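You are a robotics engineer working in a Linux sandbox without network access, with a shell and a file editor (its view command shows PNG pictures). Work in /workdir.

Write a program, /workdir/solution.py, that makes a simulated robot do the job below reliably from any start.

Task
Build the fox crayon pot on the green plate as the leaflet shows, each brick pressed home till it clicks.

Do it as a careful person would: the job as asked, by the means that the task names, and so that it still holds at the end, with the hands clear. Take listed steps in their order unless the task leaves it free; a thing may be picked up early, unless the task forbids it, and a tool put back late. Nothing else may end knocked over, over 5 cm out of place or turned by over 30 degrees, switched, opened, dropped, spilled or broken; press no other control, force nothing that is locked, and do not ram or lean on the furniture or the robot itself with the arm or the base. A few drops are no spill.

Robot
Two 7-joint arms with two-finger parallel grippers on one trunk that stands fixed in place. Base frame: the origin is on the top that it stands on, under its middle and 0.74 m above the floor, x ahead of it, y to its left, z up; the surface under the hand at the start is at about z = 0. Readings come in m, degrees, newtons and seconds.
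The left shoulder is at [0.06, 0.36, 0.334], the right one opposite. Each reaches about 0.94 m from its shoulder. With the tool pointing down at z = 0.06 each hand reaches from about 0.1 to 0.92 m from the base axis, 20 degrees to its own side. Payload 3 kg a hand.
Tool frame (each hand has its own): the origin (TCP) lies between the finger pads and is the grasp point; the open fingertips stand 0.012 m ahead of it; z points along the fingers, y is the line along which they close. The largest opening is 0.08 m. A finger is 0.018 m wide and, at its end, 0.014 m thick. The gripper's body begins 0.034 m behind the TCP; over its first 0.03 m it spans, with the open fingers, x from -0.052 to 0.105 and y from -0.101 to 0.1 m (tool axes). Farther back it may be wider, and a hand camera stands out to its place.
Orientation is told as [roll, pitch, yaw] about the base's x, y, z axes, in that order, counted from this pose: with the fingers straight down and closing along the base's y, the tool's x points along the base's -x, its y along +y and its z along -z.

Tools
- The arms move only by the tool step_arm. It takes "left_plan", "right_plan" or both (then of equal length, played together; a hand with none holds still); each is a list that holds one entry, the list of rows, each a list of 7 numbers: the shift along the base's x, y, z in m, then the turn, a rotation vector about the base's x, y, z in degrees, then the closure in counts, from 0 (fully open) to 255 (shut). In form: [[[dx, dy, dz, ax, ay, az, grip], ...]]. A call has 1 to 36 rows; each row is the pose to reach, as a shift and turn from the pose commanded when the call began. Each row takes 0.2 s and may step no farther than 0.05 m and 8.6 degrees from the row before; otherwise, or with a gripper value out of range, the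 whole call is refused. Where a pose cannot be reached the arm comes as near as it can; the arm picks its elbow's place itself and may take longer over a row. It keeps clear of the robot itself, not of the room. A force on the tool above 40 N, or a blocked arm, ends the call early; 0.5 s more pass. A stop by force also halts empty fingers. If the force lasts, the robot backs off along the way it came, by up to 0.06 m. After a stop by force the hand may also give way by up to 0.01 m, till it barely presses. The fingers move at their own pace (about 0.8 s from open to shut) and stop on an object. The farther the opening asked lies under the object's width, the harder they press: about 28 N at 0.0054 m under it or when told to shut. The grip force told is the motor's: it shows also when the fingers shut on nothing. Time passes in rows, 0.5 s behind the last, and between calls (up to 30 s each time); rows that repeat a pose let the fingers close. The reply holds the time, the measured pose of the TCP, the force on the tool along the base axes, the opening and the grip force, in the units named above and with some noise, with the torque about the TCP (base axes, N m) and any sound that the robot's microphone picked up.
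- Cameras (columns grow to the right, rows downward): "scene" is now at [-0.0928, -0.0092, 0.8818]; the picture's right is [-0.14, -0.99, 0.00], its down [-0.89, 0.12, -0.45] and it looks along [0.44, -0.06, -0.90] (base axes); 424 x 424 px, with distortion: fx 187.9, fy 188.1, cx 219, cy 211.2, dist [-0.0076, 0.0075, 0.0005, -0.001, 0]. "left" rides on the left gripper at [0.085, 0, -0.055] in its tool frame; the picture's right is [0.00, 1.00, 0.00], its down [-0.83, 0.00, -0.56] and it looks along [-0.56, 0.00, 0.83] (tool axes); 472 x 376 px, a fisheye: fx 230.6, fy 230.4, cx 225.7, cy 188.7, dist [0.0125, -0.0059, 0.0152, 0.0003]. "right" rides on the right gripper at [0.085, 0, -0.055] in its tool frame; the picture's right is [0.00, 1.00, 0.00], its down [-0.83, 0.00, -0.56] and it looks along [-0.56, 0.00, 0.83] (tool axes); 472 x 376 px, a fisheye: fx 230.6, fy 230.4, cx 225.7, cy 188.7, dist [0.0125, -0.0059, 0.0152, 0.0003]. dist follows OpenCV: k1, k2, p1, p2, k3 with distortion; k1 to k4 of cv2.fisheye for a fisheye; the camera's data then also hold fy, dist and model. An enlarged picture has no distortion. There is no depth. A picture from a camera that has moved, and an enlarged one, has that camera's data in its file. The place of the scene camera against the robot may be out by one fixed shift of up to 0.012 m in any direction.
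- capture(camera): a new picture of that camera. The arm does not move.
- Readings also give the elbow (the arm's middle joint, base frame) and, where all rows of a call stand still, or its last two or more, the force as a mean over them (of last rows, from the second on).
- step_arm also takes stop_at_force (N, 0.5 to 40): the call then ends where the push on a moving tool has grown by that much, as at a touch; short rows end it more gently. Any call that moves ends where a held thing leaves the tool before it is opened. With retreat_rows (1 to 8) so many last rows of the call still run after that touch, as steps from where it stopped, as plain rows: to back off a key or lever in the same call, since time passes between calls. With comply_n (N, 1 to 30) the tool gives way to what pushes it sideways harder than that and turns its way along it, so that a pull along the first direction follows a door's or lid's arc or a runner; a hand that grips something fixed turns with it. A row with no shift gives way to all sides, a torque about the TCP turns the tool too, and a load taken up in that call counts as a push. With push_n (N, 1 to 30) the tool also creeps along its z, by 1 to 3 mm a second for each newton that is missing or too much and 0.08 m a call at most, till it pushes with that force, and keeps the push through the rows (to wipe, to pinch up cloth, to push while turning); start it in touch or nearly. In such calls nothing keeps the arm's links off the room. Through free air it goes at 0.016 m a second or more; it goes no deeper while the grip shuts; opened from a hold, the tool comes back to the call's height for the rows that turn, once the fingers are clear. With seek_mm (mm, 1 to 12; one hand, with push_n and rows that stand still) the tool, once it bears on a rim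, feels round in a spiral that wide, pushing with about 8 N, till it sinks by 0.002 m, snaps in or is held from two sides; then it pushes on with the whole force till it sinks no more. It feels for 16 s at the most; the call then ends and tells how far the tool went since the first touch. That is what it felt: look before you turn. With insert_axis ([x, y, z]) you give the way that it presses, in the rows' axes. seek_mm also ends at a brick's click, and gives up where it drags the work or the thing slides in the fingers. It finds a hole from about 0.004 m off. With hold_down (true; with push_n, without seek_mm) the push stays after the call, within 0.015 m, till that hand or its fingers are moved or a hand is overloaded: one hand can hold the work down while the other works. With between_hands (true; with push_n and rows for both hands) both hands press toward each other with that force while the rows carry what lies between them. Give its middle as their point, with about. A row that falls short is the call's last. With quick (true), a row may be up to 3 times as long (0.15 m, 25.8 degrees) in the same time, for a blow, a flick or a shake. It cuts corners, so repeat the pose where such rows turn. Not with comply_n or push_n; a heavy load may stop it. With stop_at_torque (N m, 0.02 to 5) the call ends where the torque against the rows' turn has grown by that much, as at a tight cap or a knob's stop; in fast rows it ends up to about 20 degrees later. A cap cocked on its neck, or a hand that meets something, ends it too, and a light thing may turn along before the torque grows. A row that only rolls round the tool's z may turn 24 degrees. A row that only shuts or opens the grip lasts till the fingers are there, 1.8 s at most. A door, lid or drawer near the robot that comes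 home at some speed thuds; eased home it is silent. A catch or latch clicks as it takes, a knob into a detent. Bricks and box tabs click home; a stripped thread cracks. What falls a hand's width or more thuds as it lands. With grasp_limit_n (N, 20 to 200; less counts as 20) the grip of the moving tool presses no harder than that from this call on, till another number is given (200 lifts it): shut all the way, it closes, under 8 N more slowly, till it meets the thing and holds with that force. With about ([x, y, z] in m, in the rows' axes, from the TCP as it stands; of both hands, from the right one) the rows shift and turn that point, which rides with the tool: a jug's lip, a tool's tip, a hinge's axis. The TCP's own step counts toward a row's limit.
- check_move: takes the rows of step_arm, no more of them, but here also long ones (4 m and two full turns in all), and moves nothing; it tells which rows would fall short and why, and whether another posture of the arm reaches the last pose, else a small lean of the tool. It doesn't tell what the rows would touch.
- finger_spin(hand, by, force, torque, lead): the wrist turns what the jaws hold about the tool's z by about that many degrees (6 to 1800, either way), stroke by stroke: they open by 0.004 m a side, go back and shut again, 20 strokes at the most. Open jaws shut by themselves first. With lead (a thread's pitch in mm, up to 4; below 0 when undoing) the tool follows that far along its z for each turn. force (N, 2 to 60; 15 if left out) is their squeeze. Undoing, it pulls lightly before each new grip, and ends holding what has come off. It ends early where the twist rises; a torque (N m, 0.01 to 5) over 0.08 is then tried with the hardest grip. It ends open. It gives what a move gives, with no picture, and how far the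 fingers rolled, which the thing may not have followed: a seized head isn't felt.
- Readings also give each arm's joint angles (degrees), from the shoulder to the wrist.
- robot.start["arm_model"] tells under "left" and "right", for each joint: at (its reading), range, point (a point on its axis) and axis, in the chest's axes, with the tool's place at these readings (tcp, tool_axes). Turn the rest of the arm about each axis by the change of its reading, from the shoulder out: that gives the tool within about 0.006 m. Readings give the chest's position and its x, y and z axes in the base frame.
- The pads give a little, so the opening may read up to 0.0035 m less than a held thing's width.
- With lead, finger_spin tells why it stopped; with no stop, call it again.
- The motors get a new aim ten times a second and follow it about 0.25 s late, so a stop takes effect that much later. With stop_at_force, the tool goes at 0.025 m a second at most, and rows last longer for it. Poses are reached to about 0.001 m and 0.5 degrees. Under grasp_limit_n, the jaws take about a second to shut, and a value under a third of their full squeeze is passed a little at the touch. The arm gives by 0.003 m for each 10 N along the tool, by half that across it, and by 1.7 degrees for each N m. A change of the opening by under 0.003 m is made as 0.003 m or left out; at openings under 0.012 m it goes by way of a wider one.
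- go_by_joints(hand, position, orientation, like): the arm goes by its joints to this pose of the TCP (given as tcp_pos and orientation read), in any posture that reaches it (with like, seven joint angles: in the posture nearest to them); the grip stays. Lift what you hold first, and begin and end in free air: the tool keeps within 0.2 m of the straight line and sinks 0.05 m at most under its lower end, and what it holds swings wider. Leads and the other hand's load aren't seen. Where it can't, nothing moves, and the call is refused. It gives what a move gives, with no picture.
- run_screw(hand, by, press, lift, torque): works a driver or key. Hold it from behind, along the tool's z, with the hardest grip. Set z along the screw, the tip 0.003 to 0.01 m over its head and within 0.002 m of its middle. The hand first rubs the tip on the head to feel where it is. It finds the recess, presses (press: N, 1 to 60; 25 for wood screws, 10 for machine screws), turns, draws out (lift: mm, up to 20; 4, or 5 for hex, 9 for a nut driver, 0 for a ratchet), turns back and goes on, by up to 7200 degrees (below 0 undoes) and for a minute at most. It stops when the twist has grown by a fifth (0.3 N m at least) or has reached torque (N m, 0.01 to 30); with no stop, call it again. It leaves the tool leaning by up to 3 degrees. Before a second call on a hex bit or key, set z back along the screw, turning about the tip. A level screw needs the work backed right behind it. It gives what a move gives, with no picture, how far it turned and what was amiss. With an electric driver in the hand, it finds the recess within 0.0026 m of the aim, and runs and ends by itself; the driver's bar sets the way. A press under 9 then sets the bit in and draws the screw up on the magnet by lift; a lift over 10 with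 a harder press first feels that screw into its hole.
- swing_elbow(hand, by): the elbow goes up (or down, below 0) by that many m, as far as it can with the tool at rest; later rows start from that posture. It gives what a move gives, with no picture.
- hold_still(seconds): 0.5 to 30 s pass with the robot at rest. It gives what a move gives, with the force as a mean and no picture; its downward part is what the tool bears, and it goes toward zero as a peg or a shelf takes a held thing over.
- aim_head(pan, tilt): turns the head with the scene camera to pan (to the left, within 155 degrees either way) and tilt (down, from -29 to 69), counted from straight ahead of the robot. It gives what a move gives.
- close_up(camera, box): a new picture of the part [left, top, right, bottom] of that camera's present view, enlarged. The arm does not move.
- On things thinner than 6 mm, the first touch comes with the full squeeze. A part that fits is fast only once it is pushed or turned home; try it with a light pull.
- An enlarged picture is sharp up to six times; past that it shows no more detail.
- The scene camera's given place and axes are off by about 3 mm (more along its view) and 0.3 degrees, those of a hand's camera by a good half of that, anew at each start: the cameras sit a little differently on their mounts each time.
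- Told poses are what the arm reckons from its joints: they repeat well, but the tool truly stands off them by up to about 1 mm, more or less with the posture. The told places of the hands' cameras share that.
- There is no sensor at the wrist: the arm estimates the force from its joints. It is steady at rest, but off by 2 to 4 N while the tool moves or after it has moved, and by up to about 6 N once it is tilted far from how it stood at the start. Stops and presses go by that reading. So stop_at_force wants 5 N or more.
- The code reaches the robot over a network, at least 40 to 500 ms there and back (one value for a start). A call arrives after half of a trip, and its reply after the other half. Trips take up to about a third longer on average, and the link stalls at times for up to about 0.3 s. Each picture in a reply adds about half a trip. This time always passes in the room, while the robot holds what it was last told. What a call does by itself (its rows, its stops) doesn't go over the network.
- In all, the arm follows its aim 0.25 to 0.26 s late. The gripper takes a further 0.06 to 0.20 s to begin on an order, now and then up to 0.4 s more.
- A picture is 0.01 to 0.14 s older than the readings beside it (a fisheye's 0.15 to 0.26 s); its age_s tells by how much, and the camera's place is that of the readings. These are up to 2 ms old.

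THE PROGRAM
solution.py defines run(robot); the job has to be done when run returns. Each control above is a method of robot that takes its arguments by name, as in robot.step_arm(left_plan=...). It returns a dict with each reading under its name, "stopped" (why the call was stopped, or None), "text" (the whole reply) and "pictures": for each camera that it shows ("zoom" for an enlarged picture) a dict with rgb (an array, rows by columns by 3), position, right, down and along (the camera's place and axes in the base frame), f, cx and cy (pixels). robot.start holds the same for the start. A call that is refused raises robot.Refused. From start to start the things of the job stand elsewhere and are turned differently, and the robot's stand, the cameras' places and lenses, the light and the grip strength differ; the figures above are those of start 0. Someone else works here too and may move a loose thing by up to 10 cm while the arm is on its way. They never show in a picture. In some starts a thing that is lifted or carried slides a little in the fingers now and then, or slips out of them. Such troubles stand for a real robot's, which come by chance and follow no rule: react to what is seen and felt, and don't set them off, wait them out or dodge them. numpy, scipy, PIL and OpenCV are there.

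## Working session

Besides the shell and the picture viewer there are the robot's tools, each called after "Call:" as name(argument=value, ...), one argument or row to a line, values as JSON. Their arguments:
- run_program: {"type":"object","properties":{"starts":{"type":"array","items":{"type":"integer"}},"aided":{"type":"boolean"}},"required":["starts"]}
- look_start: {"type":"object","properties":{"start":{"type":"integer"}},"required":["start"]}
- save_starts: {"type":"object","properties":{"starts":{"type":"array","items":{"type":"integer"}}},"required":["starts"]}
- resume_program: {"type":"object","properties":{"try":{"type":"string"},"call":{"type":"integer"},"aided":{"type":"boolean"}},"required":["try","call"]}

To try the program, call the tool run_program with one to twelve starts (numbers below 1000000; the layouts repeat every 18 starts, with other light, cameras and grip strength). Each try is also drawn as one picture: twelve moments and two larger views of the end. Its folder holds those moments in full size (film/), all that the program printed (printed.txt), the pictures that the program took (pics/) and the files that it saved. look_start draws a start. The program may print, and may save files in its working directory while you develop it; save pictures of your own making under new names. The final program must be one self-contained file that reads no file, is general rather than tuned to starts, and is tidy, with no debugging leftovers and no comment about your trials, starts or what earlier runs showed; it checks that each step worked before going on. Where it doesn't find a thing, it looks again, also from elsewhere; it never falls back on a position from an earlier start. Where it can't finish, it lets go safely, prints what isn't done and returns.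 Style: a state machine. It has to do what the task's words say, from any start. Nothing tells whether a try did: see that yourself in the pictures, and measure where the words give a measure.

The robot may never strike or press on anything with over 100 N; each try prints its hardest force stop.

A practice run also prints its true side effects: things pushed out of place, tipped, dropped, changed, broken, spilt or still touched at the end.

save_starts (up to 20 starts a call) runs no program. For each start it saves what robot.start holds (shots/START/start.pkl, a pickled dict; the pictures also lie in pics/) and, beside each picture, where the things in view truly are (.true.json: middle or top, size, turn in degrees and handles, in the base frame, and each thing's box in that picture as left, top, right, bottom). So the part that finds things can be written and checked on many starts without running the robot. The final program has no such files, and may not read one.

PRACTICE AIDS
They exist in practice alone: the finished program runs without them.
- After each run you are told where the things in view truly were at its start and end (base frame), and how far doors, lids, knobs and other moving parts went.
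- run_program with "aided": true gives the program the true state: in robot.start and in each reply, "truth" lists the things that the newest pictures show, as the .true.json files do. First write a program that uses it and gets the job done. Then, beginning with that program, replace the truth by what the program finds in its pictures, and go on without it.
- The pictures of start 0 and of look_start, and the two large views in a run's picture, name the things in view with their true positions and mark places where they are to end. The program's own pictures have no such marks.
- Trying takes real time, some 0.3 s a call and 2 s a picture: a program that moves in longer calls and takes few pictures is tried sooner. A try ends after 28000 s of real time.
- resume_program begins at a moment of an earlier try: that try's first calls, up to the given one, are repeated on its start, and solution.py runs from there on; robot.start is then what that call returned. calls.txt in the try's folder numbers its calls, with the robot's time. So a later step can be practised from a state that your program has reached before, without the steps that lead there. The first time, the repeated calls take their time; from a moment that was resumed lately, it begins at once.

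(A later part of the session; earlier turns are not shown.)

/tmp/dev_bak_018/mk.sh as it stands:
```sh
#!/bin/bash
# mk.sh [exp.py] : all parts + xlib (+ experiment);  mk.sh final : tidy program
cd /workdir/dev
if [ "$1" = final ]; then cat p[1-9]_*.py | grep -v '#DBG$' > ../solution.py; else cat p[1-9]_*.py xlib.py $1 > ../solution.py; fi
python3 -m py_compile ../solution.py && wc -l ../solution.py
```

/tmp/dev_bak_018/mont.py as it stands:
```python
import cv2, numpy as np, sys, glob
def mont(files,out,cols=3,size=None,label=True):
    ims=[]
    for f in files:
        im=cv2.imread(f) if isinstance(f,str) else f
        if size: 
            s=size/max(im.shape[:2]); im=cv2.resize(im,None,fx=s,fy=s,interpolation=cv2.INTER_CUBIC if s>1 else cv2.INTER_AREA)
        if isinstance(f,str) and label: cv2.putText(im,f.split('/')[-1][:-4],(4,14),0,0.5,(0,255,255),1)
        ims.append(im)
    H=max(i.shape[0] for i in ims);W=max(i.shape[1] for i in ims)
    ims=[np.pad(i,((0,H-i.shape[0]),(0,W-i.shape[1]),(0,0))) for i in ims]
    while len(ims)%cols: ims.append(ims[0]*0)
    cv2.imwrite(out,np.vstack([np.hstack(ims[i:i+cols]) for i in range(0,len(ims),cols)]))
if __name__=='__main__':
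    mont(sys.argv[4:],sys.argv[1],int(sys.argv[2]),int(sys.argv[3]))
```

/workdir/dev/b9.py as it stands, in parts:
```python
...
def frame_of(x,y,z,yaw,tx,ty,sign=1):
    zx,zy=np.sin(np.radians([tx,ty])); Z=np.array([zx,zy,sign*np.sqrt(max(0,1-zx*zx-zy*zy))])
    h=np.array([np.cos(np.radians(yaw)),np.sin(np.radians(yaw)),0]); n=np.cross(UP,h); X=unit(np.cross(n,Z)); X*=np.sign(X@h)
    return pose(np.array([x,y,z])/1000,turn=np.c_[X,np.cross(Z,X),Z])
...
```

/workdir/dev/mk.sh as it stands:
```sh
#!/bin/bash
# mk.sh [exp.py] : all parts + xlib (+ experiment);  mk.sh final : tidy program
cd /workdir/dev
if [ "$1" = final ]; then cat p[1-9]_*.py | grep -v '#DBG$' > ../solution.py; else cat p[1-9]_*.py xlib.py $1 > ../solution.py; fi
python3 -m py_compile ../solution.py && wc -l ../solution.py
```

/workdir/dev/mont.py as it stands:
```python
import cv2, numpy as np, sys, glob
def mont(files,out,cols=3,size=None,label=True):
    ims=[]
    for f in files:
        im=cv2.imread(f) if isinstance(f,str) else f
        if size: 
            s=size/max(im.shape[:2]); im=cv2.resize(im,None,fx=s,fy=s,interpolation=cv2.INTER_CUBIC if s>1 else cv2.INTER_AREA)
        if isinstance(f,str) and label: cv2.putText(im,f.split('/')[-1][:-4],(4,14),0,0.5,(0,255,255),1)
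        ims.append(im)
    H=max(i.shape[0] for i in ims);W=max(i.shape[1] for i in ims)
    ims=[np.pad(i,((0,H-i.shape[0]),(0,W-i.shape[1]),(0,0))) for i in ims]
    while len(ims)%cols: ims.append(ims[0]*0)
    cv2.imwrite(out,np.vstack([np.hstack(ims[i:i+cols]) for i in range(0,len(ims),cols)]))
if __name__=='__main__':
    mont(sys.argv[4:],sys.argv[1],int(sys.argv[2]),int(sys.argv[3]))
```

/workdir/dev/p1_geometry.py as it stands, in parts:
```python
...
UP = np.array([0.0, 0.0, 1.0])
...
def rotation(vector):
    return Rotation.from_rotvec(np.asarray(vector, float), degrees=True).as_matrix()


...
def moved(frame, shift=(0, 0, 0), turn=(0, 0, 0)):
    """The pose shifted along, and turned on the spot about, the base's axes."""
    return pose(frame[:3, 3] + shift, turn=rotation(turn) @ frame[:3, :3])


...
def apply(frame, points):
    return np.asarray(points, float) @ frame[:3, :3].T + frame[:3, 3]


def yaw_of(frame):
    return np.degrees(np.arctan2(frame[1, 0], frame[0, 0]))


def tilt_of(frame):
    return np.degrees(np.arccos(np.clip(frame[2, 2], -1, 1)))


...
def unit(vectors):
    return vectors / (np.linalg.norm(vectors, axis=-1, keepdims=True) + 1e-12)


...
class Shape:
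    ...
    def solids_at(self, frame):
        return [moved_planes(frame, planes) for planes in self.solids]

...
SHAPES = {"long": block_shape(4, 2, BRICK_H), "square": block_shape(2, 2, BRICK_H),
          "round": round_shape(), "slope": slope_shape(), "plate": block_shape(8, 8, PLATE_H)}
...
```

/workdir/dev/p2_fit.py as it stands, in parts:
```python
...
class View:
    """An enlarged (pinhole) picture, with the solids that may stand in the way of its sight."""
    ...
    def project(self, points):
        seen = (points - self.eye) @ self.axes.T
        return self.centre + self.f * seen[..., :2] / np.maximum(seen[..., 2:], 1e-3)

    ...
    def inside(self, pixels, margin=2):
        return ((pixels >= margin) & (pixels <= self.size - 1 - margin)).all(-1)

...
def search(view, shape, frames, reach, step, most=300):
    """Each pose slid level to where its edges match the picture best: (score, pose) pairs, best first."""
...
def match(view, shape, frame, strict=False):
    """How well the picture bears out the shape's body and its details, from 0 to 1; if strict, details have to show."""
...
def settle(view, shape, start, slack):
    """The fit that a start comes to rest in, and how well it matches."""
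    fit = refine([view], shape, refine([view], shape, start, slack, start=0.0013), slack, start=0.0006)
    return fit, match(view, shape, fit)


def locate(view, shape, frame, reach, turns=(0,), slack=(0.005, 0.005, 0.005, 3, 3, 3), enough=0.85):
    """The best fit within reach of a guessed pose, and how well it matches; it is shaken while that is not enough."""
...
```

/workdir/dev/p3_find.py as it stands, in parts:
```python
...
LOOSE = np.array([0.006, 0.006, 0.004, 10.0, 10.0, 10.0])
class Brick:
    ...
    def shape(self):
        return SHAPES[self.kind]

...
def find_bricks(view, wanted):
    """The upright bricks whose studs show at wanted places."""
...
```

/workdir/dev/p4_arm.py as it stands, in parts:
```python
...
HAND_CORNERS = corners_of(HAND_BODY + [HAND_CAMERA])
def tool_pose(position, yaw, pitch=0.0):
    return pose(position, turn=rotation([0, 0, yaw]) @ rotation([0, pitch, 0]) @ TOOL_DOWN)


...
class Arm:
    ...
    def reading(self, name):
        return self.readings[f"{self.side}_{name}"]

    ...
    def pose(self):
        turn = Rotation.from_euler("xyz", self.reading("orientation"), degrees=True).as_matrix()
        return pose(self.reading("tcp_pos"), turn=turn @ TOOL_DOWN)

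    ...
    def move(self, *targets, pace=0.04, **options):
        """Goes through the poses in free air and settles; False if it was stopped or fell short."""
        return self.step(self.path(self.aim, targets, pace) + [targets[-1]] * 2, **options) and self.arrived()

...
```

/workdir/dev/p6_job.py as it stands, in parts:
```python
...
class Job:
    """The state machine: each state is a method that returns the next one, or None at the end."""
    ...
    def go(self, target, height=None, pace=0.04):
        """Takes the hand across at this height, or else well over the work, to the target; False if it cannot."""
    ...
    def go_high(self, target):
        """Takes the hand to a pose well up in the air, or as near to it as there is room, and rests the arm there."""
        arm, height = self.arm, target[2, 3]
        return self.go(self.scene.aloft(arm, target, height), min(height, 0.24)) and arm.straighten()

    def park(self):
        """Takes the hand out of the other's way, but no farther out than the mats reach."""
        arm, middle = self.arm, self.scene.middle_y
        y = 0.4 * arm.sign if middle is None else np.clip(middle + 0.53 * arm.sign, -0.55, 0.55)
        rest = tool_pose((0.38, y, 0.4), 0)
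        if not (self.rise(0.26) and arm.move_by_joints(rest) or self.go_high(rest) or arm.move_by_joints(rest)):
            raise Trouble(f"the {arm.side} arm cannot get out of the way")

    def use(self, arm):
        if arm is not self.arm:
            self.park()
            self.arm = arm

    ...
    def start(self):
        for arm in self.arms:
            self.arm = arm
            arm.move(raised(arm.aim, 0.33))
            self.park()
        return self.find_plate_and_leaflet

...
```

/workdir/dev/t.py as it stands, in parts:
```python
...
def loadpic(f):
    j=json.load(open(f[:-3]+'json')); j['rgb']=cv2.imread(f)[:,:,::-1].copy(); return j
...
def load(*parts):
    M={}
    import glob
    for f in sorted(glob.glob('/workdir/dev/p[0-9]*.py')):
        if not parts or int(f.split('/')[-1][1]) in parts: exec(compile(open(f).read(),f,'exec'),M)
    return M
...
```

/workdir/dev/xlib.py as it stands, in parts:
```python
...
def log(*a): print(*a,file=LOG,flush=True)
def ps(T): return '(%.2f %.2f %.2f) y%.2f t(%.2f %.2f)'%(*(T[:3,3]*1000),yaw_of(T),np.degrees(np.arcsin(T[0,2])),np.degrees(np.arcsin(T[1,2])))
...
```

```bash
cd /workdir; python3 - <<'E'
import re
L=open('runs/035_start10/log.txt').read().split('CASE ')[1:]
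for c in L:
    head=c.split('\n')[0]; ok='=> True' in c
    m=re.search(r't\([^)]*\) (\d+) .*fall short: row ([\d, ]+)\((.*)',c)
    t=''
    if m:
        t=m.group(1)+' ['+m.group(2).strip()+'] '+m.group(3).replace("the arm would meet the robot's body",'BODY').replace(' at its end (1 is at the shoulder)','').replace('another posture of the arm reaches the last pose','OTHER').replace('no clear posture reaches the last pose from here','NONE').replace('short by ','').replace(' degrees','d')
    if '0.089' in head: print(head.replace('(0.089, -0.246)',''),'OK' if ok else t[:110])
E
```

```text
left  7 55 hb 0.064 wo 0.280 s 0.564 w 138 4 [2, 3, 4] row 2: BODY; 0.05 m and 10.0d; NONE)
left  97 43 hb 0.074 wo 0.291 s 0.450 w -131 8 [3, 4, 5, 6, 7, 8] row 3: the arm would meet the other arm; 0.009 m and 8.0d; NONE; it does with the tool tu
left  97 55 hb 0.097 wo 0.327 s 0.460 w -131 8 [3, 4, 5, 6, 7, 8] row 3: the arm would meet the other arm; 0.017 m and 16.0d; NONE; it does with the tool t
left  127 20 hb 0.065 wo 0.187 s 0.482 w -101 9 [7, 8, 9] row 7: BODY; 0.04 m and 0.0d; NONE)
left  127 34 hb 0.076 wo 0.238 s 0.464 w -100 9 [4, 5, 6, 7, 8, 9] row 4: the arm would meet the other arm; 0.042 m and 35.0d; NONE)
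left  127 43 hb 0.082 wo 0.268 s 0.458 w -100 9 [3, 4, 5, 6, 7, 8, 9] row 3: the arm would meet the other arm; 0.004 m and 3.0d; NONE)
left  127 55 hb 0.094 wo 0.302 s 0.459 w -100 8 [3, 4, 5, 6, 7, 8] row 3: the arm would meet the other arm; 0.017 m and 13.0d; NONE)
left  217 -32 hb 0.089 wo 0.242 s 0.488 w -11 7 [5, 6, 7] row 5: BODY; 0.032 m and 0.0d; NONE)
left  217 -15 hb 0.075 wo 0.176 s 0.505 w -11 7 [5, 6, 7] row 5: BODY; 0.027 m and 0.0d; NONE)
left  247 -32 hb 0.095 wo 0.256 s 0.460 w 19 6 [4, 5, 6] row 4: BODY; 0.006 m and 0.0d; NONE; it does with the tool turned by [-5.0, -12.0, 8.0]d about the
left  247 -15 hb 0.075 wo 0.185 s 0.489 w 19 6 [4, 5, 6] row 4: BODY; 0.026 m and 0.0d; NONE; it does with the tool turned by [-28.0, -11.0, 5.0]d about th
left  277 -32 hb 0.091 wo 0.252 s 0.454 w 49 5 [3, 4, 5] row 3: BODY; 0.01 m and 0.0d; NONE; it does with the tool turned by [-2.0, 13.0, -8.0]d about the 
left  277 -15 hb 0.073 wo 0.182 s 0.484 w 49 5 [3, 4, 5] row 3: BODY; 0.028 m and 0.0d; NONE; it does with the tool turned by [-30.0, -4.0, 0.0]d about the
left  307 -32 hb 0.076 wo 0.231 s 0.466 w 80 5 [3, 4, 5] row 3: BODY; 0.037 m and 0.0d; NONE)
right  7 55 hb 0.064 wo 0.628 s 0.236 w -109 5 [3, 4, 5] row 3: BODY; 0.049 m and 0.0d; NONE)
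right  37 34 hb 0.066 wo 0.538 s 0.179 w -82 5 [3, 4, 5] row 3: BODY; 0.021 m and 0.0d; NONE)
right  37 43 hb 0.076 wo 0.527 s 0.213 w -81 5 [3, 4, 5] row 3: joint 4; 0.022 m and 0.0d; NONE; it does with the tool turned by [-17.0, -13.0, 20.0]d abou
right  37 55 hb 0.094 wo 0.517 s 0.262 w -81 5 [2, 3, 4, 5] row 2: BODY; 0.01 m and 2.0d; NONE; it does with the tool turned by [-9.0, 12.0, 0.0]d about th
right  67 43 hb 0.076 wo 0.452 s 0.225 w -53 5 [5] row 5: BODY; 0.031 m and 0.0d; NONE; it does with the tool turned by [-13.0, -3.0, 7.0]d about the base 
right  67 55 hb 0.100 wo 0.424 s 0.274 w -53 OK
right  97 43 hb 0.074 wo 0.429 s 0.222 w -25 6 [6] row 6: BODY; 0.031 m and 0.0d; NONE; it does with the tool turned by [-15.0, -2.0, 0.0]d about the base 
right  97 55 hb 0.097 wo 0.393 s 0.271 w -25 OK
right  127 34 hb 0.076 wo 0.493 s 0.171 w 4 6 [4, 5, 6] row 4: joint 4; 0.029 m and 0.0d; NONE)
right  127 43 hb 0.082 wo 0.470 s 0.204 w 3 6 [3, 4, 5, 6] row 3: BODY; 0.009 m and 5.0d; NONE)
right  127 55 hb 0.094 wo 0.446 s 0.252 w 3 7 [4, 5, 6, 7] row 4: BODY; 0.023 m and 11.0d; NONE)
right  217 -32 hb 0.089 wo 0.541 s 0.172 w 98 8 [6, 7, 8] row 6: joint 4, 7; 0.026 m and 0.0d; NONE)
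right  247 -32 hb 0.095 wo 0.485 s 0.182 w 127 9 [7, 8, 9] row 7: BODY; 0.047 m and 0.0d; NONE; it does with the tool turned by [-5.0, -12.0, 8.0]d about the
right  277 -32 hb 0.091 wo 0.468 s 0.179 w 155 10 [8, 9, 10] row 8: BODY; 0.047 m and 0.0d; NONE; it does with the tool turned by [-2.0, 13.0, -8.0]d about t
```

```bash
cd /workdir; python3 - <<'E'
import re
L=open('runs/035_start10/log.txt').read().split('CASE ')[1:]
from collections import defaultdict
D=defaultdict(list)
for c in L:
    head=c.split('\n')[0]; ok='=> True' in c
    m=re.match(r'(\w+) (\(.*\)) (\d+) (-?\d+) hb (\S+) wo (\S+) s (\S+) w (\S+)',head)
    a,p,yaw,lean,hb,wo,s,w=m.groups()
    if '0.089' in p: continue
    model=float(hb)>=0.107 and float(wo)>=0.22 and 0.178<float(s)<0.68 and abs(float(w))<=145
    why='OK' if ok else 'B' if "robot's body" in c else 'A' if 'other arm' in c else 'J'
    if not ok and 'another posture' in c: why+='o'
    D[a,p,int(yaw)].append('%s:%s%s'%(lean,why,'' if model else '*'))
for k,v in D.items(): print(k,' '.join(v))
E
```

```text
('left', '(0.06, -0.16)', 7) -32:B* -15:B* 0:B* 20:OK* 34:OK* 43:OK* 55:OK*
('left', '(0.06, -0.16)', 67) 0:B* 20:OK* 34:OK* 43:OK* 55:A*
('left', '(0.06, -0.16)', 97) 0:B* 20:OK 34:OK 43:A 55:A
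('left', '(0.06, -0.16)', 127) 0:OK* 20:OK 34:A 43:A 55:A
('left', '(0.06, -0.16)', 157) -32:A* -15:B* 0:OK* 20:B* 34:A 43:Ao 55:A
('left', '(0.06, -0.16)', 187) -32:OK* -15:B* 0:B* 20:B* 34:A* 43:A* 55:A*
('left', '(0.06, -0.16)', 217) -32:OK -15:OK 0:Bo* 20:B*
('left', '(0.06, -0.16)', 247) -32:OK -15:OK 0:OK*
('left', '(0.06, -0.16)', 277) -32:B -15:OK 0:OK*
('left', '(0.06, -0.16)', 307) -32:B -15:OK 0:Bo*
('left', '(0.06, -0.16)', 337) -32:B -15:Bo* 0:OK* 20:B* 34:A* 43:B* 55:B*
('left', '(0.08, -0.04)', 7) -32:B -15:B 0:OK 20:OK 34:OK 43:OK 55:OK
('left', '(0.08, -0.04)', 97) -32:B* -15:B 0:B 20:B 34:B 43:B 55:B
('left', '(0.08, -0.04)', 127) -32:OK -15:OK 0:OK 20:B 34:B 43:B 55:B
('left', '(0.08, -0.04)', 157) -32:OK -15:OK 0:OK 20:B 34:B 43:B 55:A
('left', '(0.08, -0.04)', 187) -32:OK -15:OK 0:OK 20:B 34:B 43:B 55:A
('left', '(0.08, -0.04)', 217) -32:B -15:B 0:B 20:B 34:B 43:A 55:A
('left', '(0.08, -0.04)', 247) -32:B -15:B 0:B 20:B 34:B* 43:B*
('left', '(0.08, -0.04)', 277) -32:B -15:B 0:B 20:B 34:B*
('left', '(0.08, -0.04)', 307) -32:B -15:B 0:B 20:OK 34:OK 43:OK* 55:OK*
('left', '(0.08, -0.04)', 337) -32:J -15:B 0:B 20:B 34:OK 43:OK 55:OK
('right', '(0.06, -0.16)', 7) -32:B* 20:J* 34:OK* 43:OK* 55:OK*
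('right', '(0.06, -0.16)', 37) 20:OK 34:OK 43:OK 55:OK
('right', '(0.06, -0.16)', 67) -32:B* 20:OK 34:OK 43:OK 55:B
('right', '(0.06, -0.16)', 97) 20:OK 34:OK 43:B 55:B
('right', '(0.06, -0.16)', 127) 20:OK 34:B 43:B 55:B
('right', '(0.06, -0.16)', 157) -32:J* 20:Bo* 34:Bo 43:Bo 55:B
('right', '(0.06, -0.16)', 187) -32:OK* -15:J* 20:B* 34:B* 43:B* 55:B*
('right', '(0.06, -0.16)', 217) -32:OK -15:Bo
('right', '(0.06, -0.16)', 247) -32:OK -15:Bo 34:B* 43:B*
('right', '(0.06, -0.16)', 277) -32:B -15:B 34:B* 43:B* 55:B*
('right', '(0.06, -0.16)', 337) -32:Bo* -15:Bo* 34:J* 43:J* 55:B*
('right', '(0.08, -0.04)', 7) -32:B -15:B 0:OK 20:OK 34:OK 43:OK 55:OK
('right', '(0.08, -0.04)', 37) -32:B -15:J 0:B 20:B 34:B 43:B 55:B
('right', '(0.08, -0.04)', 67) -32:B -15:B 0:B 20:B 34:B 43:B 55:B
('right', '(0.08, -0.04)', 97) -32:B -15:B 0:B 20:B 34:B 43:B 55:B*
('right', '(0.08, -0.04)', 127) -32:OK -15:Bo 0:OK 20:B 34:B 43:B 55:B
('right', '(0.08, -0.04)', 157) -32:OK -15:OK 0:OK 20:B 34:B 43:B 55:B
('right', '(0.08, -0.04)', 187) -32:OK -15:OK 0:OK 20:B 34:B 43:B 55:B
('right', '(0.08, -0.04)', 217) -32:B -15:B 0:B 20:B 34:B 43:B 55:B
('right', '(0.08, -0.04)', 247) -32:B -15:B 0:B 20:B 34:B 43:B 55:B
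('right', '(0.08, -0.04)', 277) -32:B -15:B 0:B* 20:B* 34:Bo* 43:B* 55:B*
('right', '(0.08, -0.04)', 337) -32:B* -15:B* 0:B* 20:OK* 34:OK* 43:OK* 55:OK*
```

```bash
cd /workdir/runs/033_start11; ls *_i10.jpg *_g10.jpg; python3 - <<'E'
import cv2,glob,numpy as np
fs=sorted(glob.glob('*_i10.jpg')+glob.glob('*_g10.jpg'))
ims=[]
for f in fs:
    im=cv2.imread(f); h,w=im.shape[:2]
    if '_i' in f: im=im[h//2-150:h//2+150,w//2-150:w//2+150]
    ims.append(cv2.resize(im,(450,450),interpolation=cv2.INTER_CUBIC))
cv2.imwrite('/tmp/a.png',np.vstack([np.hstack(ims[0::2]),np.hstack(ims[1::2])]))
E
```

```text
064_i10.jpg
065_g10.jpg
066_i10.jpg
067_g10.jpg
068_i10.jpg
069_g10.jpg
070_i10.jpg
071_g10.jpg
```

View /tmp/a.png

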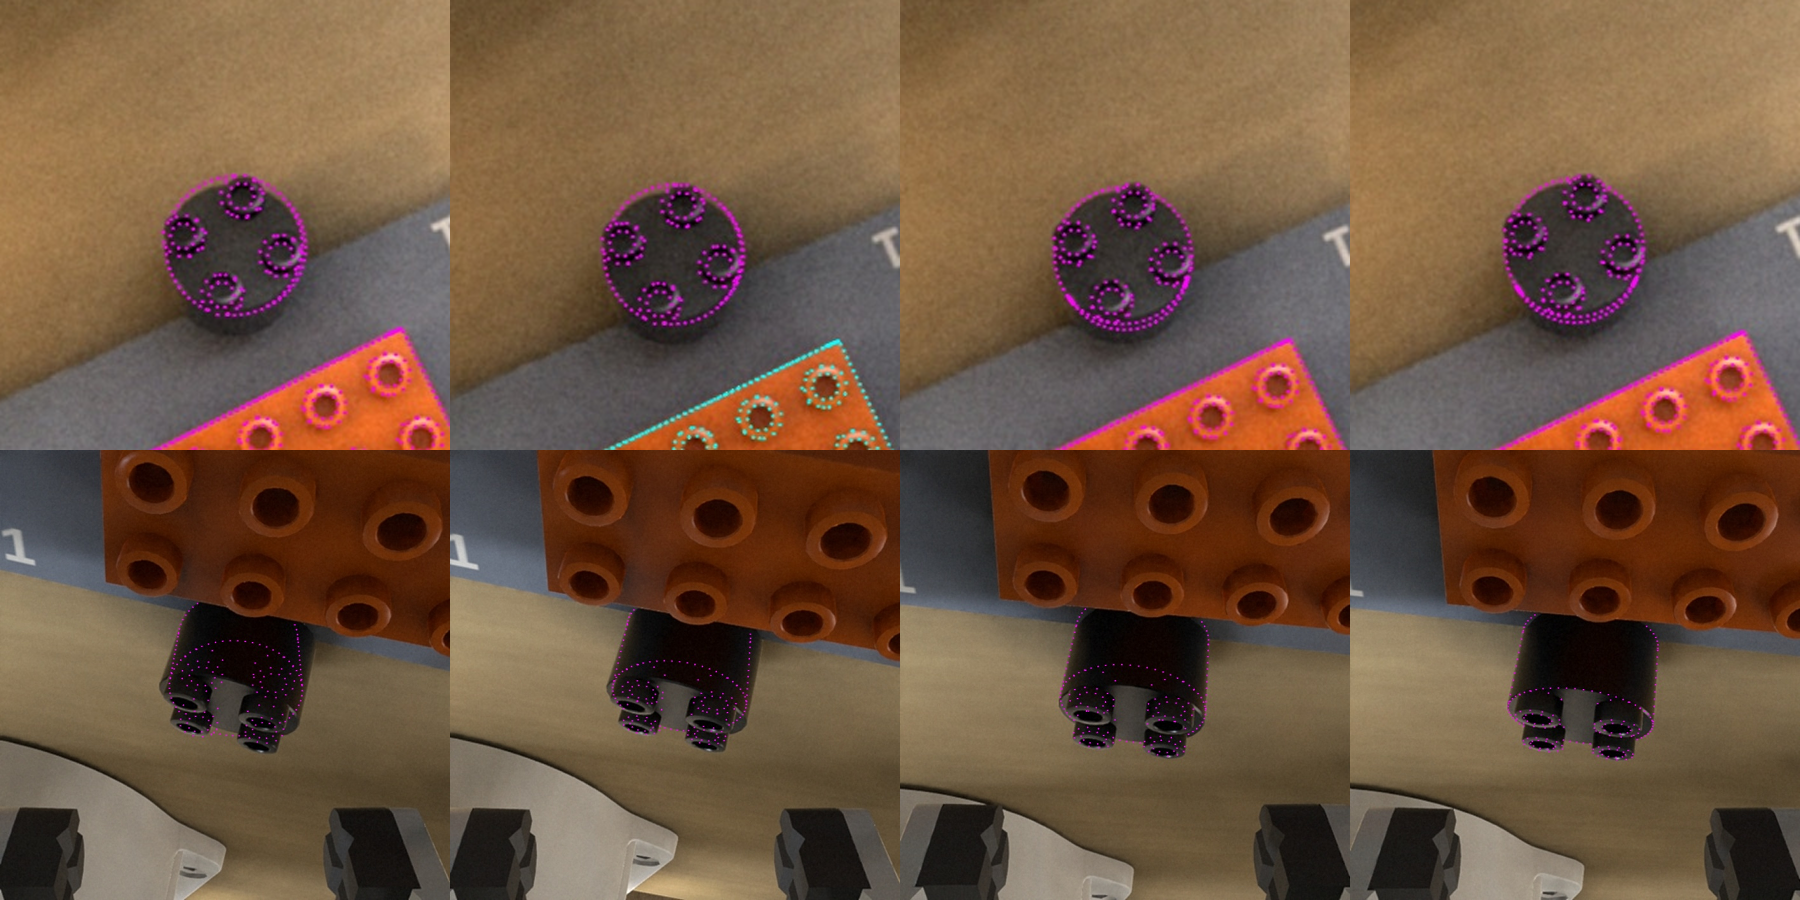

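```bash
cd /workdir/dev; cat t.py; python3 - <<'E'
import json,glob,numpy as np
for s in range(18):
    seen={}
    for f in glob.glob(f'/workdir/shots/{s}/pics/*.true.json'):
        for t in json.load(open(f))['things']:
            seen[(t['name'],tuple(np.round(t['centre'],3).tolist()))]=t
    print(s,[(k[0][:-6],k[1],v['yaw'],v['tilt']) for k,v in seen.items() if v['tilt']>1])
E
cat ../runs/033_start11/pics/064_zoom.json; ls ../runs/032_start11/pics | wc -l; ls -d ../runs/*/pics | wc -l; df -h /workdir | tail -1
```

```text
import json,glob,sys,time
import numpy as np, cv2
sys.path.insert(0,'/workdir/dev')
from mont import mont
def loadpic(f):
    j=json.load(open(f[:-3]+'json')); j['rgb']=cv2.imread(f)[:,:,::-1].copy(); return j
def draw(M,view,items,s=2,gain=1.0):
    im=cv2.resize(np.clip(view.rgb[:,:,::-1]*gain,0,255).astype(np.uint8),None,fx=s,fy=s,interpolation=cv2.INTER_CUBIC)
    for shape,T in items:
        e,_=M['seen_edges'](view,shape,T,5000)
        for p in view.project(M['apply'](T,e[:,:3])):
            cv2.circle(im,tuple(np.rint(((p+0.5)*s-0.5)*16).astype(int)),14,(255,0,255),-1,cv2.LINE_AA,4)
    return im
def load(*parts):
    M={}
    import glob
    for f in sorted(glob.glob('/workdir/dev/p[0-9]*.py')):
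        if not parts or int(f.split('/')[-1][1]) in parts: exec(compile(open(f).read(),f,'exec'),M)
    return M
def ps(M,T): return '(%.2f %.2f %.2f) yaw %.2f tilt(%.2f %.2f)'%(*(T[:3,3]*1000),M['yaw_of'](T),np.degrees(T[0,2]),np.degrees(T[1,2]))
0 []
1 []
2 [('white two-by-two', (0.266, -0.033, 0.015), -17.0, 12)]
3 [('orange two-by-four', (0.205, 0.559, 0.016), -55.0, 9)]
4 [('white two-by-two', (0.241, -0.133, 0.015), 12.0, 11)]
5 [('orange two-by-four', (0.21, 0.162, 0.017), 115.0, 11)]
6 []
7 []
8 []
9 [('orange two-by-four', (0.212, 0.237, 0.017), 45.0, 9), ('orange two-by-four', (0.205, 0.155, 0.016), -34.0, 7)]
10 []
11 [('white two-by-two', (0.203, -0.212, 0.015), -90.0, 14), ('black round', (0.214, 0.282, 0.015), -174.0, 14)]
12 [('white two-by-two', (0.208, -0.296, 0.016), 27.0, 13)]
13 []
14 []
15 [('orange two-by-two', (0.207, 0.499, 0.016), 151.0, 12)]
16 [('white two-by-two', (0.206, -0.18, 0.016), 65.0, 12), ('orange two-by-four', (0.211, 0.565, 0.017), -62.0, 11)]
17 [('orange two-by-four', (0.206, 0.492, 0.016), -177.0, 9)]
246
83
/dev/vda        252G  6.1G   76G   8% /cat: ../runs/033_start11/pics/064_zoom.json: No such file or directory
```

```bash
cd /workdir/dev; cat > b14.py <<'E'
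from b9 import *
def leaning(view, shape, frame, reach, n=4):
    crown = pose(shape.studs.mean(0))
    level = pose((frame @ crown)[:3, 3], yaw_of(frame))
    leans = [rotation(heading * UP) @ (lean, 0, 0) for lean in (8, 15) for heading in range(0, 360, 45)]
    starts = search(view, shape, [moved(level, turn=lean) @ np.linalg.inv(crown) for lean in leans], reach, 0.001)
    return max([(frame,0)]+[settle(view, shape, start, LOOSE) for _, start in starts[:n]], key=lambda p:p[1])
if __name__=='__main__':
  for run in sys.argv[1:]:
    s=int(run.split('start')[1])%18
    truth={}
    for f in glob.glob(f'/workdir/shots/{s}/pics/*.true.json'):
        for t in json.load(open(f))['things']: truth[t['name'],tuple(t['centre'])]=t
    truth=list(truth.values())
    for f in sorted(glob.glob(f'/workdir/runs/{run}/pics/*zoom.png'))[6:70]:
        v=View(loadpic(f))
        if v.eye[2]<0.2: continue
        t0=time.time(); bricks=find_bricks(v,lambda p:(p[:,0]<0.25)); t0=time.time()-t0
        for b in bricks:
            t=min(truth,key=lambda t:np.linalg.norm(np.array(t['centre'])-b.middle))
            tt=t['tilt'] if np.linalg.norm(np.array(t['centre'])-b.middle)<0.015 else -1
            t1=time.time(); F,sc=leaning(v,b.shape,b.frame,0.003); t1=time.time()-t1
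            if sc>b.score+0.02 or (tt>=0 and abs(tilt_of(b.frame)-tt)>5):
                print(run,f[-12:-9],b.colour,b.kind,'true',tt,'old %.2f t%.0f'%(b.score,tilt_of(b.frame)),'new %.2f t%.0f'%(sc,tilt_of(F)),ps(M,F),'%.1fs %.1fs'%(t0,t1),flush=True)
E
export OMP_NUM_THREADS=1; (timeout 550 python3 b14.py 033_start11 032_start9 032_start12 032_start15 033_start17 > /tmp/o1.txt 2>&1 &  timeout 550 python3 b14.py 032_start11 032_start16 030_start38 030_start39 030_start40 030_start41 > /tmp/o2.txt 2>&1; wait); cat /tmp/o1.txt /tmp/o2.txt
```

```text
032_start9 084 orange long true 9 old 0.91 t8 new 0.93 t9 (211.67 233.95 7.25) yaw 44.62 tilt(-9.35 0.65) 0.2s 0.1s
032_start15 088 orange square true 12 old 0.88 t12 new 0.90 t11 (206.42 497.27 4.06) yaw 61.73 tilt(-11.20 0.79) 1.4s 0.1s
032_start15 097 blue round true -1 old 0.82 t14 new 0.86 t14 (207.09 -97.56 3.57) yaw 97.34 tilt(-12.74 5.91) 0.5s 0.1s
032_start11 050 white square true -1 old 0.55 t10 new 0.60 t4 (227.19 -55.85 -8.07) yaw 78.71 tilt(-2.52 -2.47) 3.6s 0.1s
032_start16 060 white square true 0 old 0.82 t2 new 0.89 t1 (111.98 -68.47 -4.05) yaw 43.09 tilt(0.50 -0.24) 0.7s 0.1s
032_start16 083 orange long true 11 old 0.82 t11 new 0.86 t11 (211.66 561.84 5.50) yaw 117.82 tilt(-11.24 -0.13) 0.2s 0.2s
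032_start16 148 white square true 12 old 0.87 t12 new 0.91 t12 (207.80 -180.19 2.29) yaw 65.14 tilt(-12.22 -0.19) 0.6s 0.1s
030_start40 047 white square true 11 old 0.79 t9 new 0.86 t12 (238.80 -138.27 0.50) yaw 12.02 tilt(-0.33 11.59) 0.5s 0.1s
030_start40 048 white square true 11 old 0.78 t9 new 0.86 t11 (238.79 -138.19 0.66) yaw 11.88 tilt(-0.34 11.41) 0.4s 0.1s
030_start40 049 white square true 11 old 0.77 t8 new 0.86 t11 (238.82 -138.12 0.15) yaw 11.84 tilt(-0.56 11.37) 0.5s 0.1s
030_start40 122 white round true 11 old 0.65 t3 new 0.70 t12 (242.03 -138.67 2.82) yaw -78.22 tilt(-0.80 11.52) 0.5s 0.1s
030_start41 048 blue round true -1 old 0.80 t5 new 0.82 t2 (242.95 -195.46 6.49) yaw -6.04 tilt(-1.52 -0.62) 0.7s 0.1s
030_start41 051 blue round true -1 old 0.79 t5 new 0.82 t1 (242.57 -196.03 7.35) yaw -5.75 tilt(0.02 0.59) 0.2s 0.1s
030_start41 074 orange long true 11 old 0.62 t11 new 0.90 t11 (210.94 162.62 3.12) yaw 114.85 tilt(-10.96 -0.19) 0.3s 0.1s
```

```bash
cd /workdir/dev; cat > b15.py <<'E'
from b14 import *
T=frame_of(215.86,280.44,3.22,6.16,-12.82,5.83); shape=SHAPES['round']
long_=pose((0.263,0.275,0.006),89)
for run in sys.argv[1:]:
    for f in sorted(glob.glob(f'/workdir/runs/{run}/pics/*zoom.png')):
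        p=loadpic(f)
        d=np.array(p['position'])-T[:3,3]
        if np.linalg.norm(d)>0.3 or unit(-d)@unit(np.array(p['along']))<0.97: continue
        v=View(p,SHAPES['long'].solids_at(long_))
        if not v.inside(v.project(T[:3,3])): continue
        ref,rs=locate(v,shape,T,0.005,slack=LOOSE)
        out='%s z%.2f ref %.2f t%.0f |'%(f[-12:-9],v.eye[2],rs,tilt_of(ref))
        for b in find_bricks(v,lambda q:np.linalg.norm(q-T[:3,3],axis=1)<0.04):
            F,sc=leaning(v,shape,b.frame,0.003); out+=' find %s %.2f t%.0f -> %.2f t%.0f |'%(b.kind,b.score,tilt_of(b.frame),sc,tilt_of(F))
        for g in (frame_of(211.15,284.91,2.75,5.44,3.07,-9.52),frame_of(212.59,282.06,0.32,5.43,-0.86,-0.77)):
            F0,s0=locate(v,shape,g,0.004,(-4,0,4),LOOSE); F,sc=leaning(v,shape,g,0.007)
            out+=' old %.2f %.1fmm new %.2f %.1fmm |'%(s0,1e3*np.linalg.norm((F0-ref)[:3,3]),sc,1e3*np.linalg.norm((F-ref)[:3,3]))
        print(out,flush=True)
E
export OMP_NUM_THREADS=1; (python3 b15.py 033_start11 > /tmp/o1.txt 2>&1 &  python3 b15.py 032_start11 > /tmp/o2.txt 2>&1; wait); cat /tmp/o1.txt /tmp/o2.txt
```

```text
364 z0.25 ref 0.76 t14 | find round 0.63 t11 -> 0.76 t14 | old 0.63 17.5mm new 0.76 0.0mm | old 0.63 15.9mm new 0.76 0.0mm |
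372 z0.09 ref 0.81 t14 | find slope 0.58 t3 -> 0.51 t11 | old 0.51 12.5mm new 0.81 0.0mm | old 0.81 0.0mm new 0.81 0.1mm |
378 z0.25 ref 0.74 t15 | find round 0.75 t15 -> 0.74 t15 | old 0.63 15.7mm new 0.74 0.1mm | old 0.75 0.0mm new 0.74 0.1mm |
386 z0.08 ref 0.82 t14 | old 0.47 13.8mm new 0.82 0.1mm | old 0.62 7.4mm new 0.66 3.9mm |
392 z0.25 ref 0.74 t15 | find round 0.62 t1 -> 0.74 t15 | old 0.64 15.5mm new 0.74 0.0mm | old 0.64 15.7mm new 0.74 0.0mm |
400 z0.09 ref 0.80 t14 | find slope 0.59 t11 -> 0.81 t14 | old 0.54 12.8mm new 0.80 0.0mm | old 0.58 10.0mm new 0.81 0.0mm |
406 z0.25 ref 0.73 t15 | find round 0.62 t10 -> 0.73 t15 | old 0.62 14.8mm new 0.73 0.1mm | old 0.62 15.1mm new 0.73 0.0mm |
413 z0.09 ref 0.81 t14 | find slope 0.64 t9 -> 0.81 t14 | old 0.52 12.8mm new 0.81 0.0mm | old 0.51 7.7mm new 0.81 0.1mm |
358 z0.25 ref 0.74 t14 | find round 0.63 t10 -> 0.74 t14 | old 0.63 13.9mm new 0.74 0.0mm | old 0.64 14.9mm new 0.74 0.1mm |
365 z0.09 ref 0.82 t14 | old 0.45 17.4mm new 0.82 0.1mm | old 0.55 9.9mm new 0.81 0.0mm |
372 z0.25 ref 0.74 t15 | find round 0.63 t9 -> 0.73 t15 | old 0.62 14.1mm new 0.73 0.1mm | old 0.60 10.7mm new 0.73 0.0mm |
379 z0.08 ref 0.83 t14 | old 0.45 19.1mm new 0.83 0.0mm | old 0.51 17.0mm new 0.69 5.0mm |
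385 z0.25 ref 0.76 t15 | find round 0.64 t10 -> 0.75 t15 | old 0.64 16.0mm new 0.75 0.0mm | old 0.63 16.2mm new 0.75 0.0mm |
393 z0.08 ref 0.81 t14 | old 0.46 20.1mm new 0.81 0.0mm | old 0.58 8.3mm new 0.62 8.6mm |
399 z0.25 ref 0.75 t15 | find round 0.64 t10 -> 0.75 t15 | old 0.64 17.3mm new 0.75 0.0mm | old 0.64 17.4mm new 0.75 0.0mm |
407 z0.09 ref 0.81 t14 | old 0.46 17.3mm new 0.81 0.0mm | old 0.81 0.0mm new 0.81 0.0mm |
413 z0.25 ref 0.72 t15 | find round 0.65 t9 -> 0.72 t15 | old 0.65 16.4mm new 0.72 0.0mm | old 0.65 16.7mm new 0.72 0.0mm |
421 z0.09 ref 0.81 t14 | old 0.45 17.5mm new 0.81 0.0mm | old 0.52 10.7mm new 0.63 10.4mm |
427 z0.25 ref 0.74 t15 | find round 0.68 t10 -> 0.74 t15 | old 0.60 6.8mm new 0.74 0.1mm | old 0.60 6.7mm new 0.73 0.1mm |
434 z0.09 ref 0.81 t14 | find slope 0.59 t8 -> 0.81 t14 | old 0.51 13.9mm new 0.81 0.0mm | old 0.54 10.2mm new 0.81 0.3mm |
441 z0.25 ref 0.76 t15 | find round 0.64 t10 -> 0.75 t15 | old 0.64 17.5mm new 0.75 0.1mm | old 0.64 17.1mm new 0.75 0.1mm |
448 z0.09 ref 0.82 t14 | find slope 0.59 t8 -> 0.78 t14 | old 0.48 21.8mm new 0.68 6.3mm | old 0.59 1.1mm new 0.81 0.1mm |
454 z0.25 ref 0.73 t15 | find round 0.62 t9 -> 0.73 t15 | old 0.62 14.7mm new 0.73 0.0mm | old 0.62 14.8mm new 0.72 0.1mm |
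462 z0.09 ref 0.81 t14 | old 0.48 16.7mm new 0.81 0.0mm | old 0.49 16.9mm new 0.81 0.1mm |
468 z0.25 ref 0.77 t15 | find round 0.59 t2 -> 0.77 t15 | old 0.62 17.1mm new 0.77 0.0mm | old 0.62 17.0mm new 0.77 0.0mm |
475 z0.08 ref 0.82 t14 | old 0.51 12.7mm new 0.82 0.0mm | old 0.82 0.0mm new 0.65 6.6mm |
482 z0.25 ref 0.75 t15 | find round 0.61 t9 -> 0.75 t15 | old 0.62 14.4mm new 0.75 0.0mm | old 0.61 15.4mm new 0.75 0.0mm |
489 z0.08 ref 0.82 t14 | old 0.51 12.2mm new 0.82 0.0mm | old 0.54 9.0mm new 0.67 4.9mm |
495 z0.25 ref 0.74 t15 | find round 0.60 t3 -> 0.74 t15 | old 0.61 16.3mm new 0.74 0.0mm | old 0.61 17.0mm new 0.74 0.0mm |
503 z0.09 ref 0.80 t14 | find slope 0.61 t7 -> 0.69 t13 | old 0.51 14.4mm new 0.80 0.0mm | old 0.51 15.6mm new 0.80 0.0mm |
509 z0.25 ref 0.75 t15 | find round 0.64 t5 -> 0.75 t15 | old 0.65 17.2mm new 0.75 0.0mm | old 0.65 17.1mm new 0.75 0.0mm |
516 z0.08 ref 0.80 t14 | old 0.46 16.3mm new 0.80 0.0mm | old 0.54 13.0mm new 0.80 0.0mm |
522 z0.25 ref 0.76 t14 | find round 0.65 t5 -> 0.76 t14 | old 0.63 15.9mm new 0.76 0.0mm | old 0.63 15.5mm new 0.76 0.0mm |
530 z0.09 ref 0.80 t14 | old 0.47 21.4mm new 0.80 0.0mm | old 0.80 0.0mm new 0.66 6.0mm |
536 z0.25 ref 0.73 t15 | find round 0.66 t10 -> 0.73 t15 | old 0.65 16.6mm new 0.73 0.0mm | old 0.65 16.4mm new 0.73 0.0mm |
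543 z0.09 ref 0.81 t14 | old 0.49 16.4mm new 0.79 0.1mm | old 0.52 16.2mm new 0.67 7.9mm |
550 z0.25 ref 0.75 t15 | find round 0.63 t9 -> 0.74 t15 | old 0.62 15.8mm new 0.75 0.1mm | old 0.62 16.2mm new 0.75 0.1mm |
```

```bash
cd /workdir/dev; cat ed.py; cat > exp_touch.py <<'E'

def run(robot):
    job=Job(robot); job.start(); scene=job.scene
    arm=job.arms[1]; job.use(arm)
    job.go_high(tool_pose((0.3,-0.1,0.25),0))
    for lean in (0,43,50,55,60,66):
        top=tool_pose((0.165,-0.04,0.05),10,lean)
        if not job.go(top): log('cannot',lean); continue
        arm.move(moved(top,-0.015*UP))
        r=arm.move(moved(top,-0.045*UP),pace=0.002,stop_at_force=6)
        log('TOUCH',lean,r,ps(arm.pose),arm.reading('force'),arm.reading('torque'),'fingers %.4f'%(0.012*np.cos(np.radians(lean))+0.009*np.sin(np.radians(lean))),'model %.4f'%(arm.pose[2,3]-apply(arm.pose,HAND_CORNERS)[:,2].min()))
        arm.move(top)
    job.park()
E
./mk.sh exp_touch.py
```

```text
def sub(path, pairs):
    s=open(path).read()
    for a,b in pairs:
        assert s.count(a)==1,(path,a,s.count(a))
        s=s.replace(a,b)
    open(path,'w').write(s)
def between(path,a,b=None):
    s=open(path).read(); i=s.index(a); return s[i:s.index(b,i)] if b else s[i:]
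2072 ../solution.py
```

Call:
run_program(
  starts=[10],
)

```text
start 10: the program ran to its end; ended at 66 s after 41 calls; force stops 0; side effects: none; picture: runs/036_start10/film.png
truly, at the start (base frame, m): green base plate middle [0.354, -0.029, 0.005], turned -12.0 degrees; white two-by-four brick middle [0.417, -0.172, 0.018], turned 8.0 degrees; white two-by-two brick middle [0.406, -0.228, 0.018], turned -128.0 degrees; white two-by-two brick middle [0.089, -0.246, 0.012], turned 127.0 degrees; orange two-by-two brick middle [0.344, -0.286, 0.018], turned 105.0 degrees; orange two-by-four brick middle [0.273, -0.184, 0.018], turned -160.0 degrees; orange two-by-four brick middle [0.362, 0.129, 0.018], turned -19.0 degrees; orange two-by-four brick middle [0.261, -0.415, 0.018], turned -101.0 degrees; orange two-by-four brick middle [0.178, 0.198, 0.018], turned 46.0 degrees; orange two-by-four brick middle [0.414, 0.228, 0.018], turned 53.0 degrees; orange two-by-four brick middle [0.267, -0.308, 0.018], turned -90.0 degrees; black round brick middle [0.254, 0.187, 0.018], turned 4.0 degrees; orange two-by-two brick middle [0.268, 0.251, 0.018], turned -91.0 degrees; orange two-by-four brick middle [0.294, 0.323, 0.018], turned -84.0 degrees; orange two-by-four brick middle [0.33, 0.202, 0.018], turned 93.0 degrees; orange two-by-two brick middle [0.196, -0.33, 0.018], turned -116.0 degrees
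truly, at the end (base frame, m): green base plate middle [0.354, -0.029, 0.005], turned -12.0 degrees; white two-by-four brick middle [0.417, -0.172, 0.018], turned 8.0 degrees; white two-by-two brick middle [0.406, -0.228, 0.018], turned -128.0 degrees; white two-by-two brick middle [0.089, -0.246, 0.012], turned 127.0 degrees; orange two-by-two brick middle [0.344, -0.286, 0.018], turned 105.0 degrees; orange two-by-four brick middle [0.273, -0.184, 0.018], turned -160.0 degrees; orange two-by-four brick middle [0.362, 0.129, 0.018], turned -19.0 degrees; orange two-by-four brick middle [0.261, -0.415, 0.018], turned -101.0 degrees; orange two-by-four brick middle [0.178, 0.198, 0.018], turned 46.0 degrees; orange two-by-four brick middle [0.414, 0.228, 0.018], turned 53.0 degrees; orange two-by-four brick middle [0.267, -0.308, 0.018], turned -90.0 degrees; black round brick middle [0.254, 0.187, 0.018], turned 4.0 degrees; orange two-by-two brick middle [0.268, 0.251, 0.018], turned -91.0 degrees; orange two-by-four brick middle [0.294, 0.323, 0.018], turned -84.0 degrees; orange two-by-four brick middle [0.33, 0.202, 0.018], turned 93.0 degrees; orange two-by-two brick middle [0.196, -0.33, 0.018], turned -116.0 degrees
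```

```bash
cd /workdir; cut -c1-260 runs/036_start10/log.txt; python3 - <<'E'
import cv2,glob,numpy as np
fs=sorted(glob.glob('/workdir/runs/036_start10/film/*.png'))
cv2.imwrite('/tmp/a.png',np.hstack([cv2.resize(cv2.imread(f)[:,120:520],None,fx=2,fy=2,interpolation=cv2.INTER_CUBIC) for f in (fs[8],fs[10])]))
E
```

```text
   joints left [20.3, -4.0, 6.8, 121.3, 0.5, 62.7, 26.8] -> [-7.6, -43.6, 0.4, 147.6, 0.4, 76.1, -7.5] 2.0s
   joints right [0.4, -4.1, 0.1, 123.7, -0.1, 60.5, 0.6] -> [-7.7, -43.5, 0.4, 147.5, 0.2, 76.0, -7.4] 2.0s
   joints right [11.8, -34.0, 37.3, 158.6, 25.2, 52.6, 28.0] -> [41.7, -28.0, 6.0, 159.7, 3.6, 48.4, 44.6] 1.8s
       20.8 right [0.1655, -0.0397, 0.012] miss 0.0 F [1.6, 0.9, 0.0] w 0.08  stopped in row 14 (right hand): the force on the tool changed by as much as was asked; the commanded pose now lies on the row's line, as far along as  
TOUCH 0 False (165.50 -39.70 12.00) y-170.10 t(-0.21 0.06) [1.6, 0.9, 0.0] [-0.27, 0.22, 0.11] fingers 0.0120 model -0.0317
       30.0 right [0.1649, -0.0394, 0.0147] miss 0.0 F [0.1, -1.2, 1.9] w 0.08  stopped in row 12 (right hand): the force on the tool changed by as much as was asked; the commanded pose now lies on the row's line, as far along as  
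TOUCH 43 False (164.90 -39.40 14.70) y-169.90 t(-42.18 -6.87) [0.1, -1.2, 1.9] [-0.14, -0.08, 0.19] fingers 0.0149 model 0.0119
       38.3 right [0.1652, -0.0403, 0.0148] miss 0.0 F [0.7, -0.6, 1.6] w 0.08  stopped in row 13 (right hand): the force on the tool changed by as much as was asked; the commanded pose now lies on the row's line, as far along as  
TOUCH 50 False (165.20 -40.30 14.80) y-170.30 t(-49.10 -7.53) [0.7, -0.6, 1.6] [-0.17, 0.1, 0.21] fingers 0.0146 model 0.0198
       46.0 right [0.1657, -0.0392, 0.016] miss 0.0 F [0.6, -1.2, 2.4] w 0.08  stopped in row 11 (right hand): the force on the tool changed by as much as was asked; the commanded pose now lies on the row's line, as far along as  
TOUCH 55 False (165.70 -39.20 16.00) y-169.80 t(-53.51 -8.42) [0.6, -1.2, 2.4] [-0.17, -0.27, 0.17] fingers 0.0143 model 0.0248
       53.2 right [0.165, -0.04, 0.0221] miss 0.0 F [-0.2, -1.7, 0.5] w 0.08  stopped in row 9 (right hand): the force on the tool changed by as much as was asked; the commanded pose now lies on the row's line, as far along as t 
TOUCH 60 False (165.00 -40.00 22.10) y-170.40 t(-58.54 -8.30) [-0.2, -1.7, 0.5] [-0.1, -0.19, 0.14] fingers 0.0138 model 0.0300
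       59.8 right [0.1646, -0.0399, 0.029] miss 0.0 F [1.4, -1.7, 1.6] w 0.08  stopped in row 5 (right hand): the force on the tool changed by as much as was asked; the commanded pose now lies on the row's line, as far along as t 
TOUCH 66 False (164.60 -39.90 29.00) y-169.50 t(-64.14 -9.29) [1.4, -1.7, 1.6] [-0.14, -0.14, 0.02] fingers 0.0131 model 0.0361
   joints right [29.6, 1.7, 19.9, 136.6, 35.6, 99.5, 25.6] -> [-7.9, -43.7, 0.5, 147.6, 0.4, 76.0, -7.4] 2.3s
```

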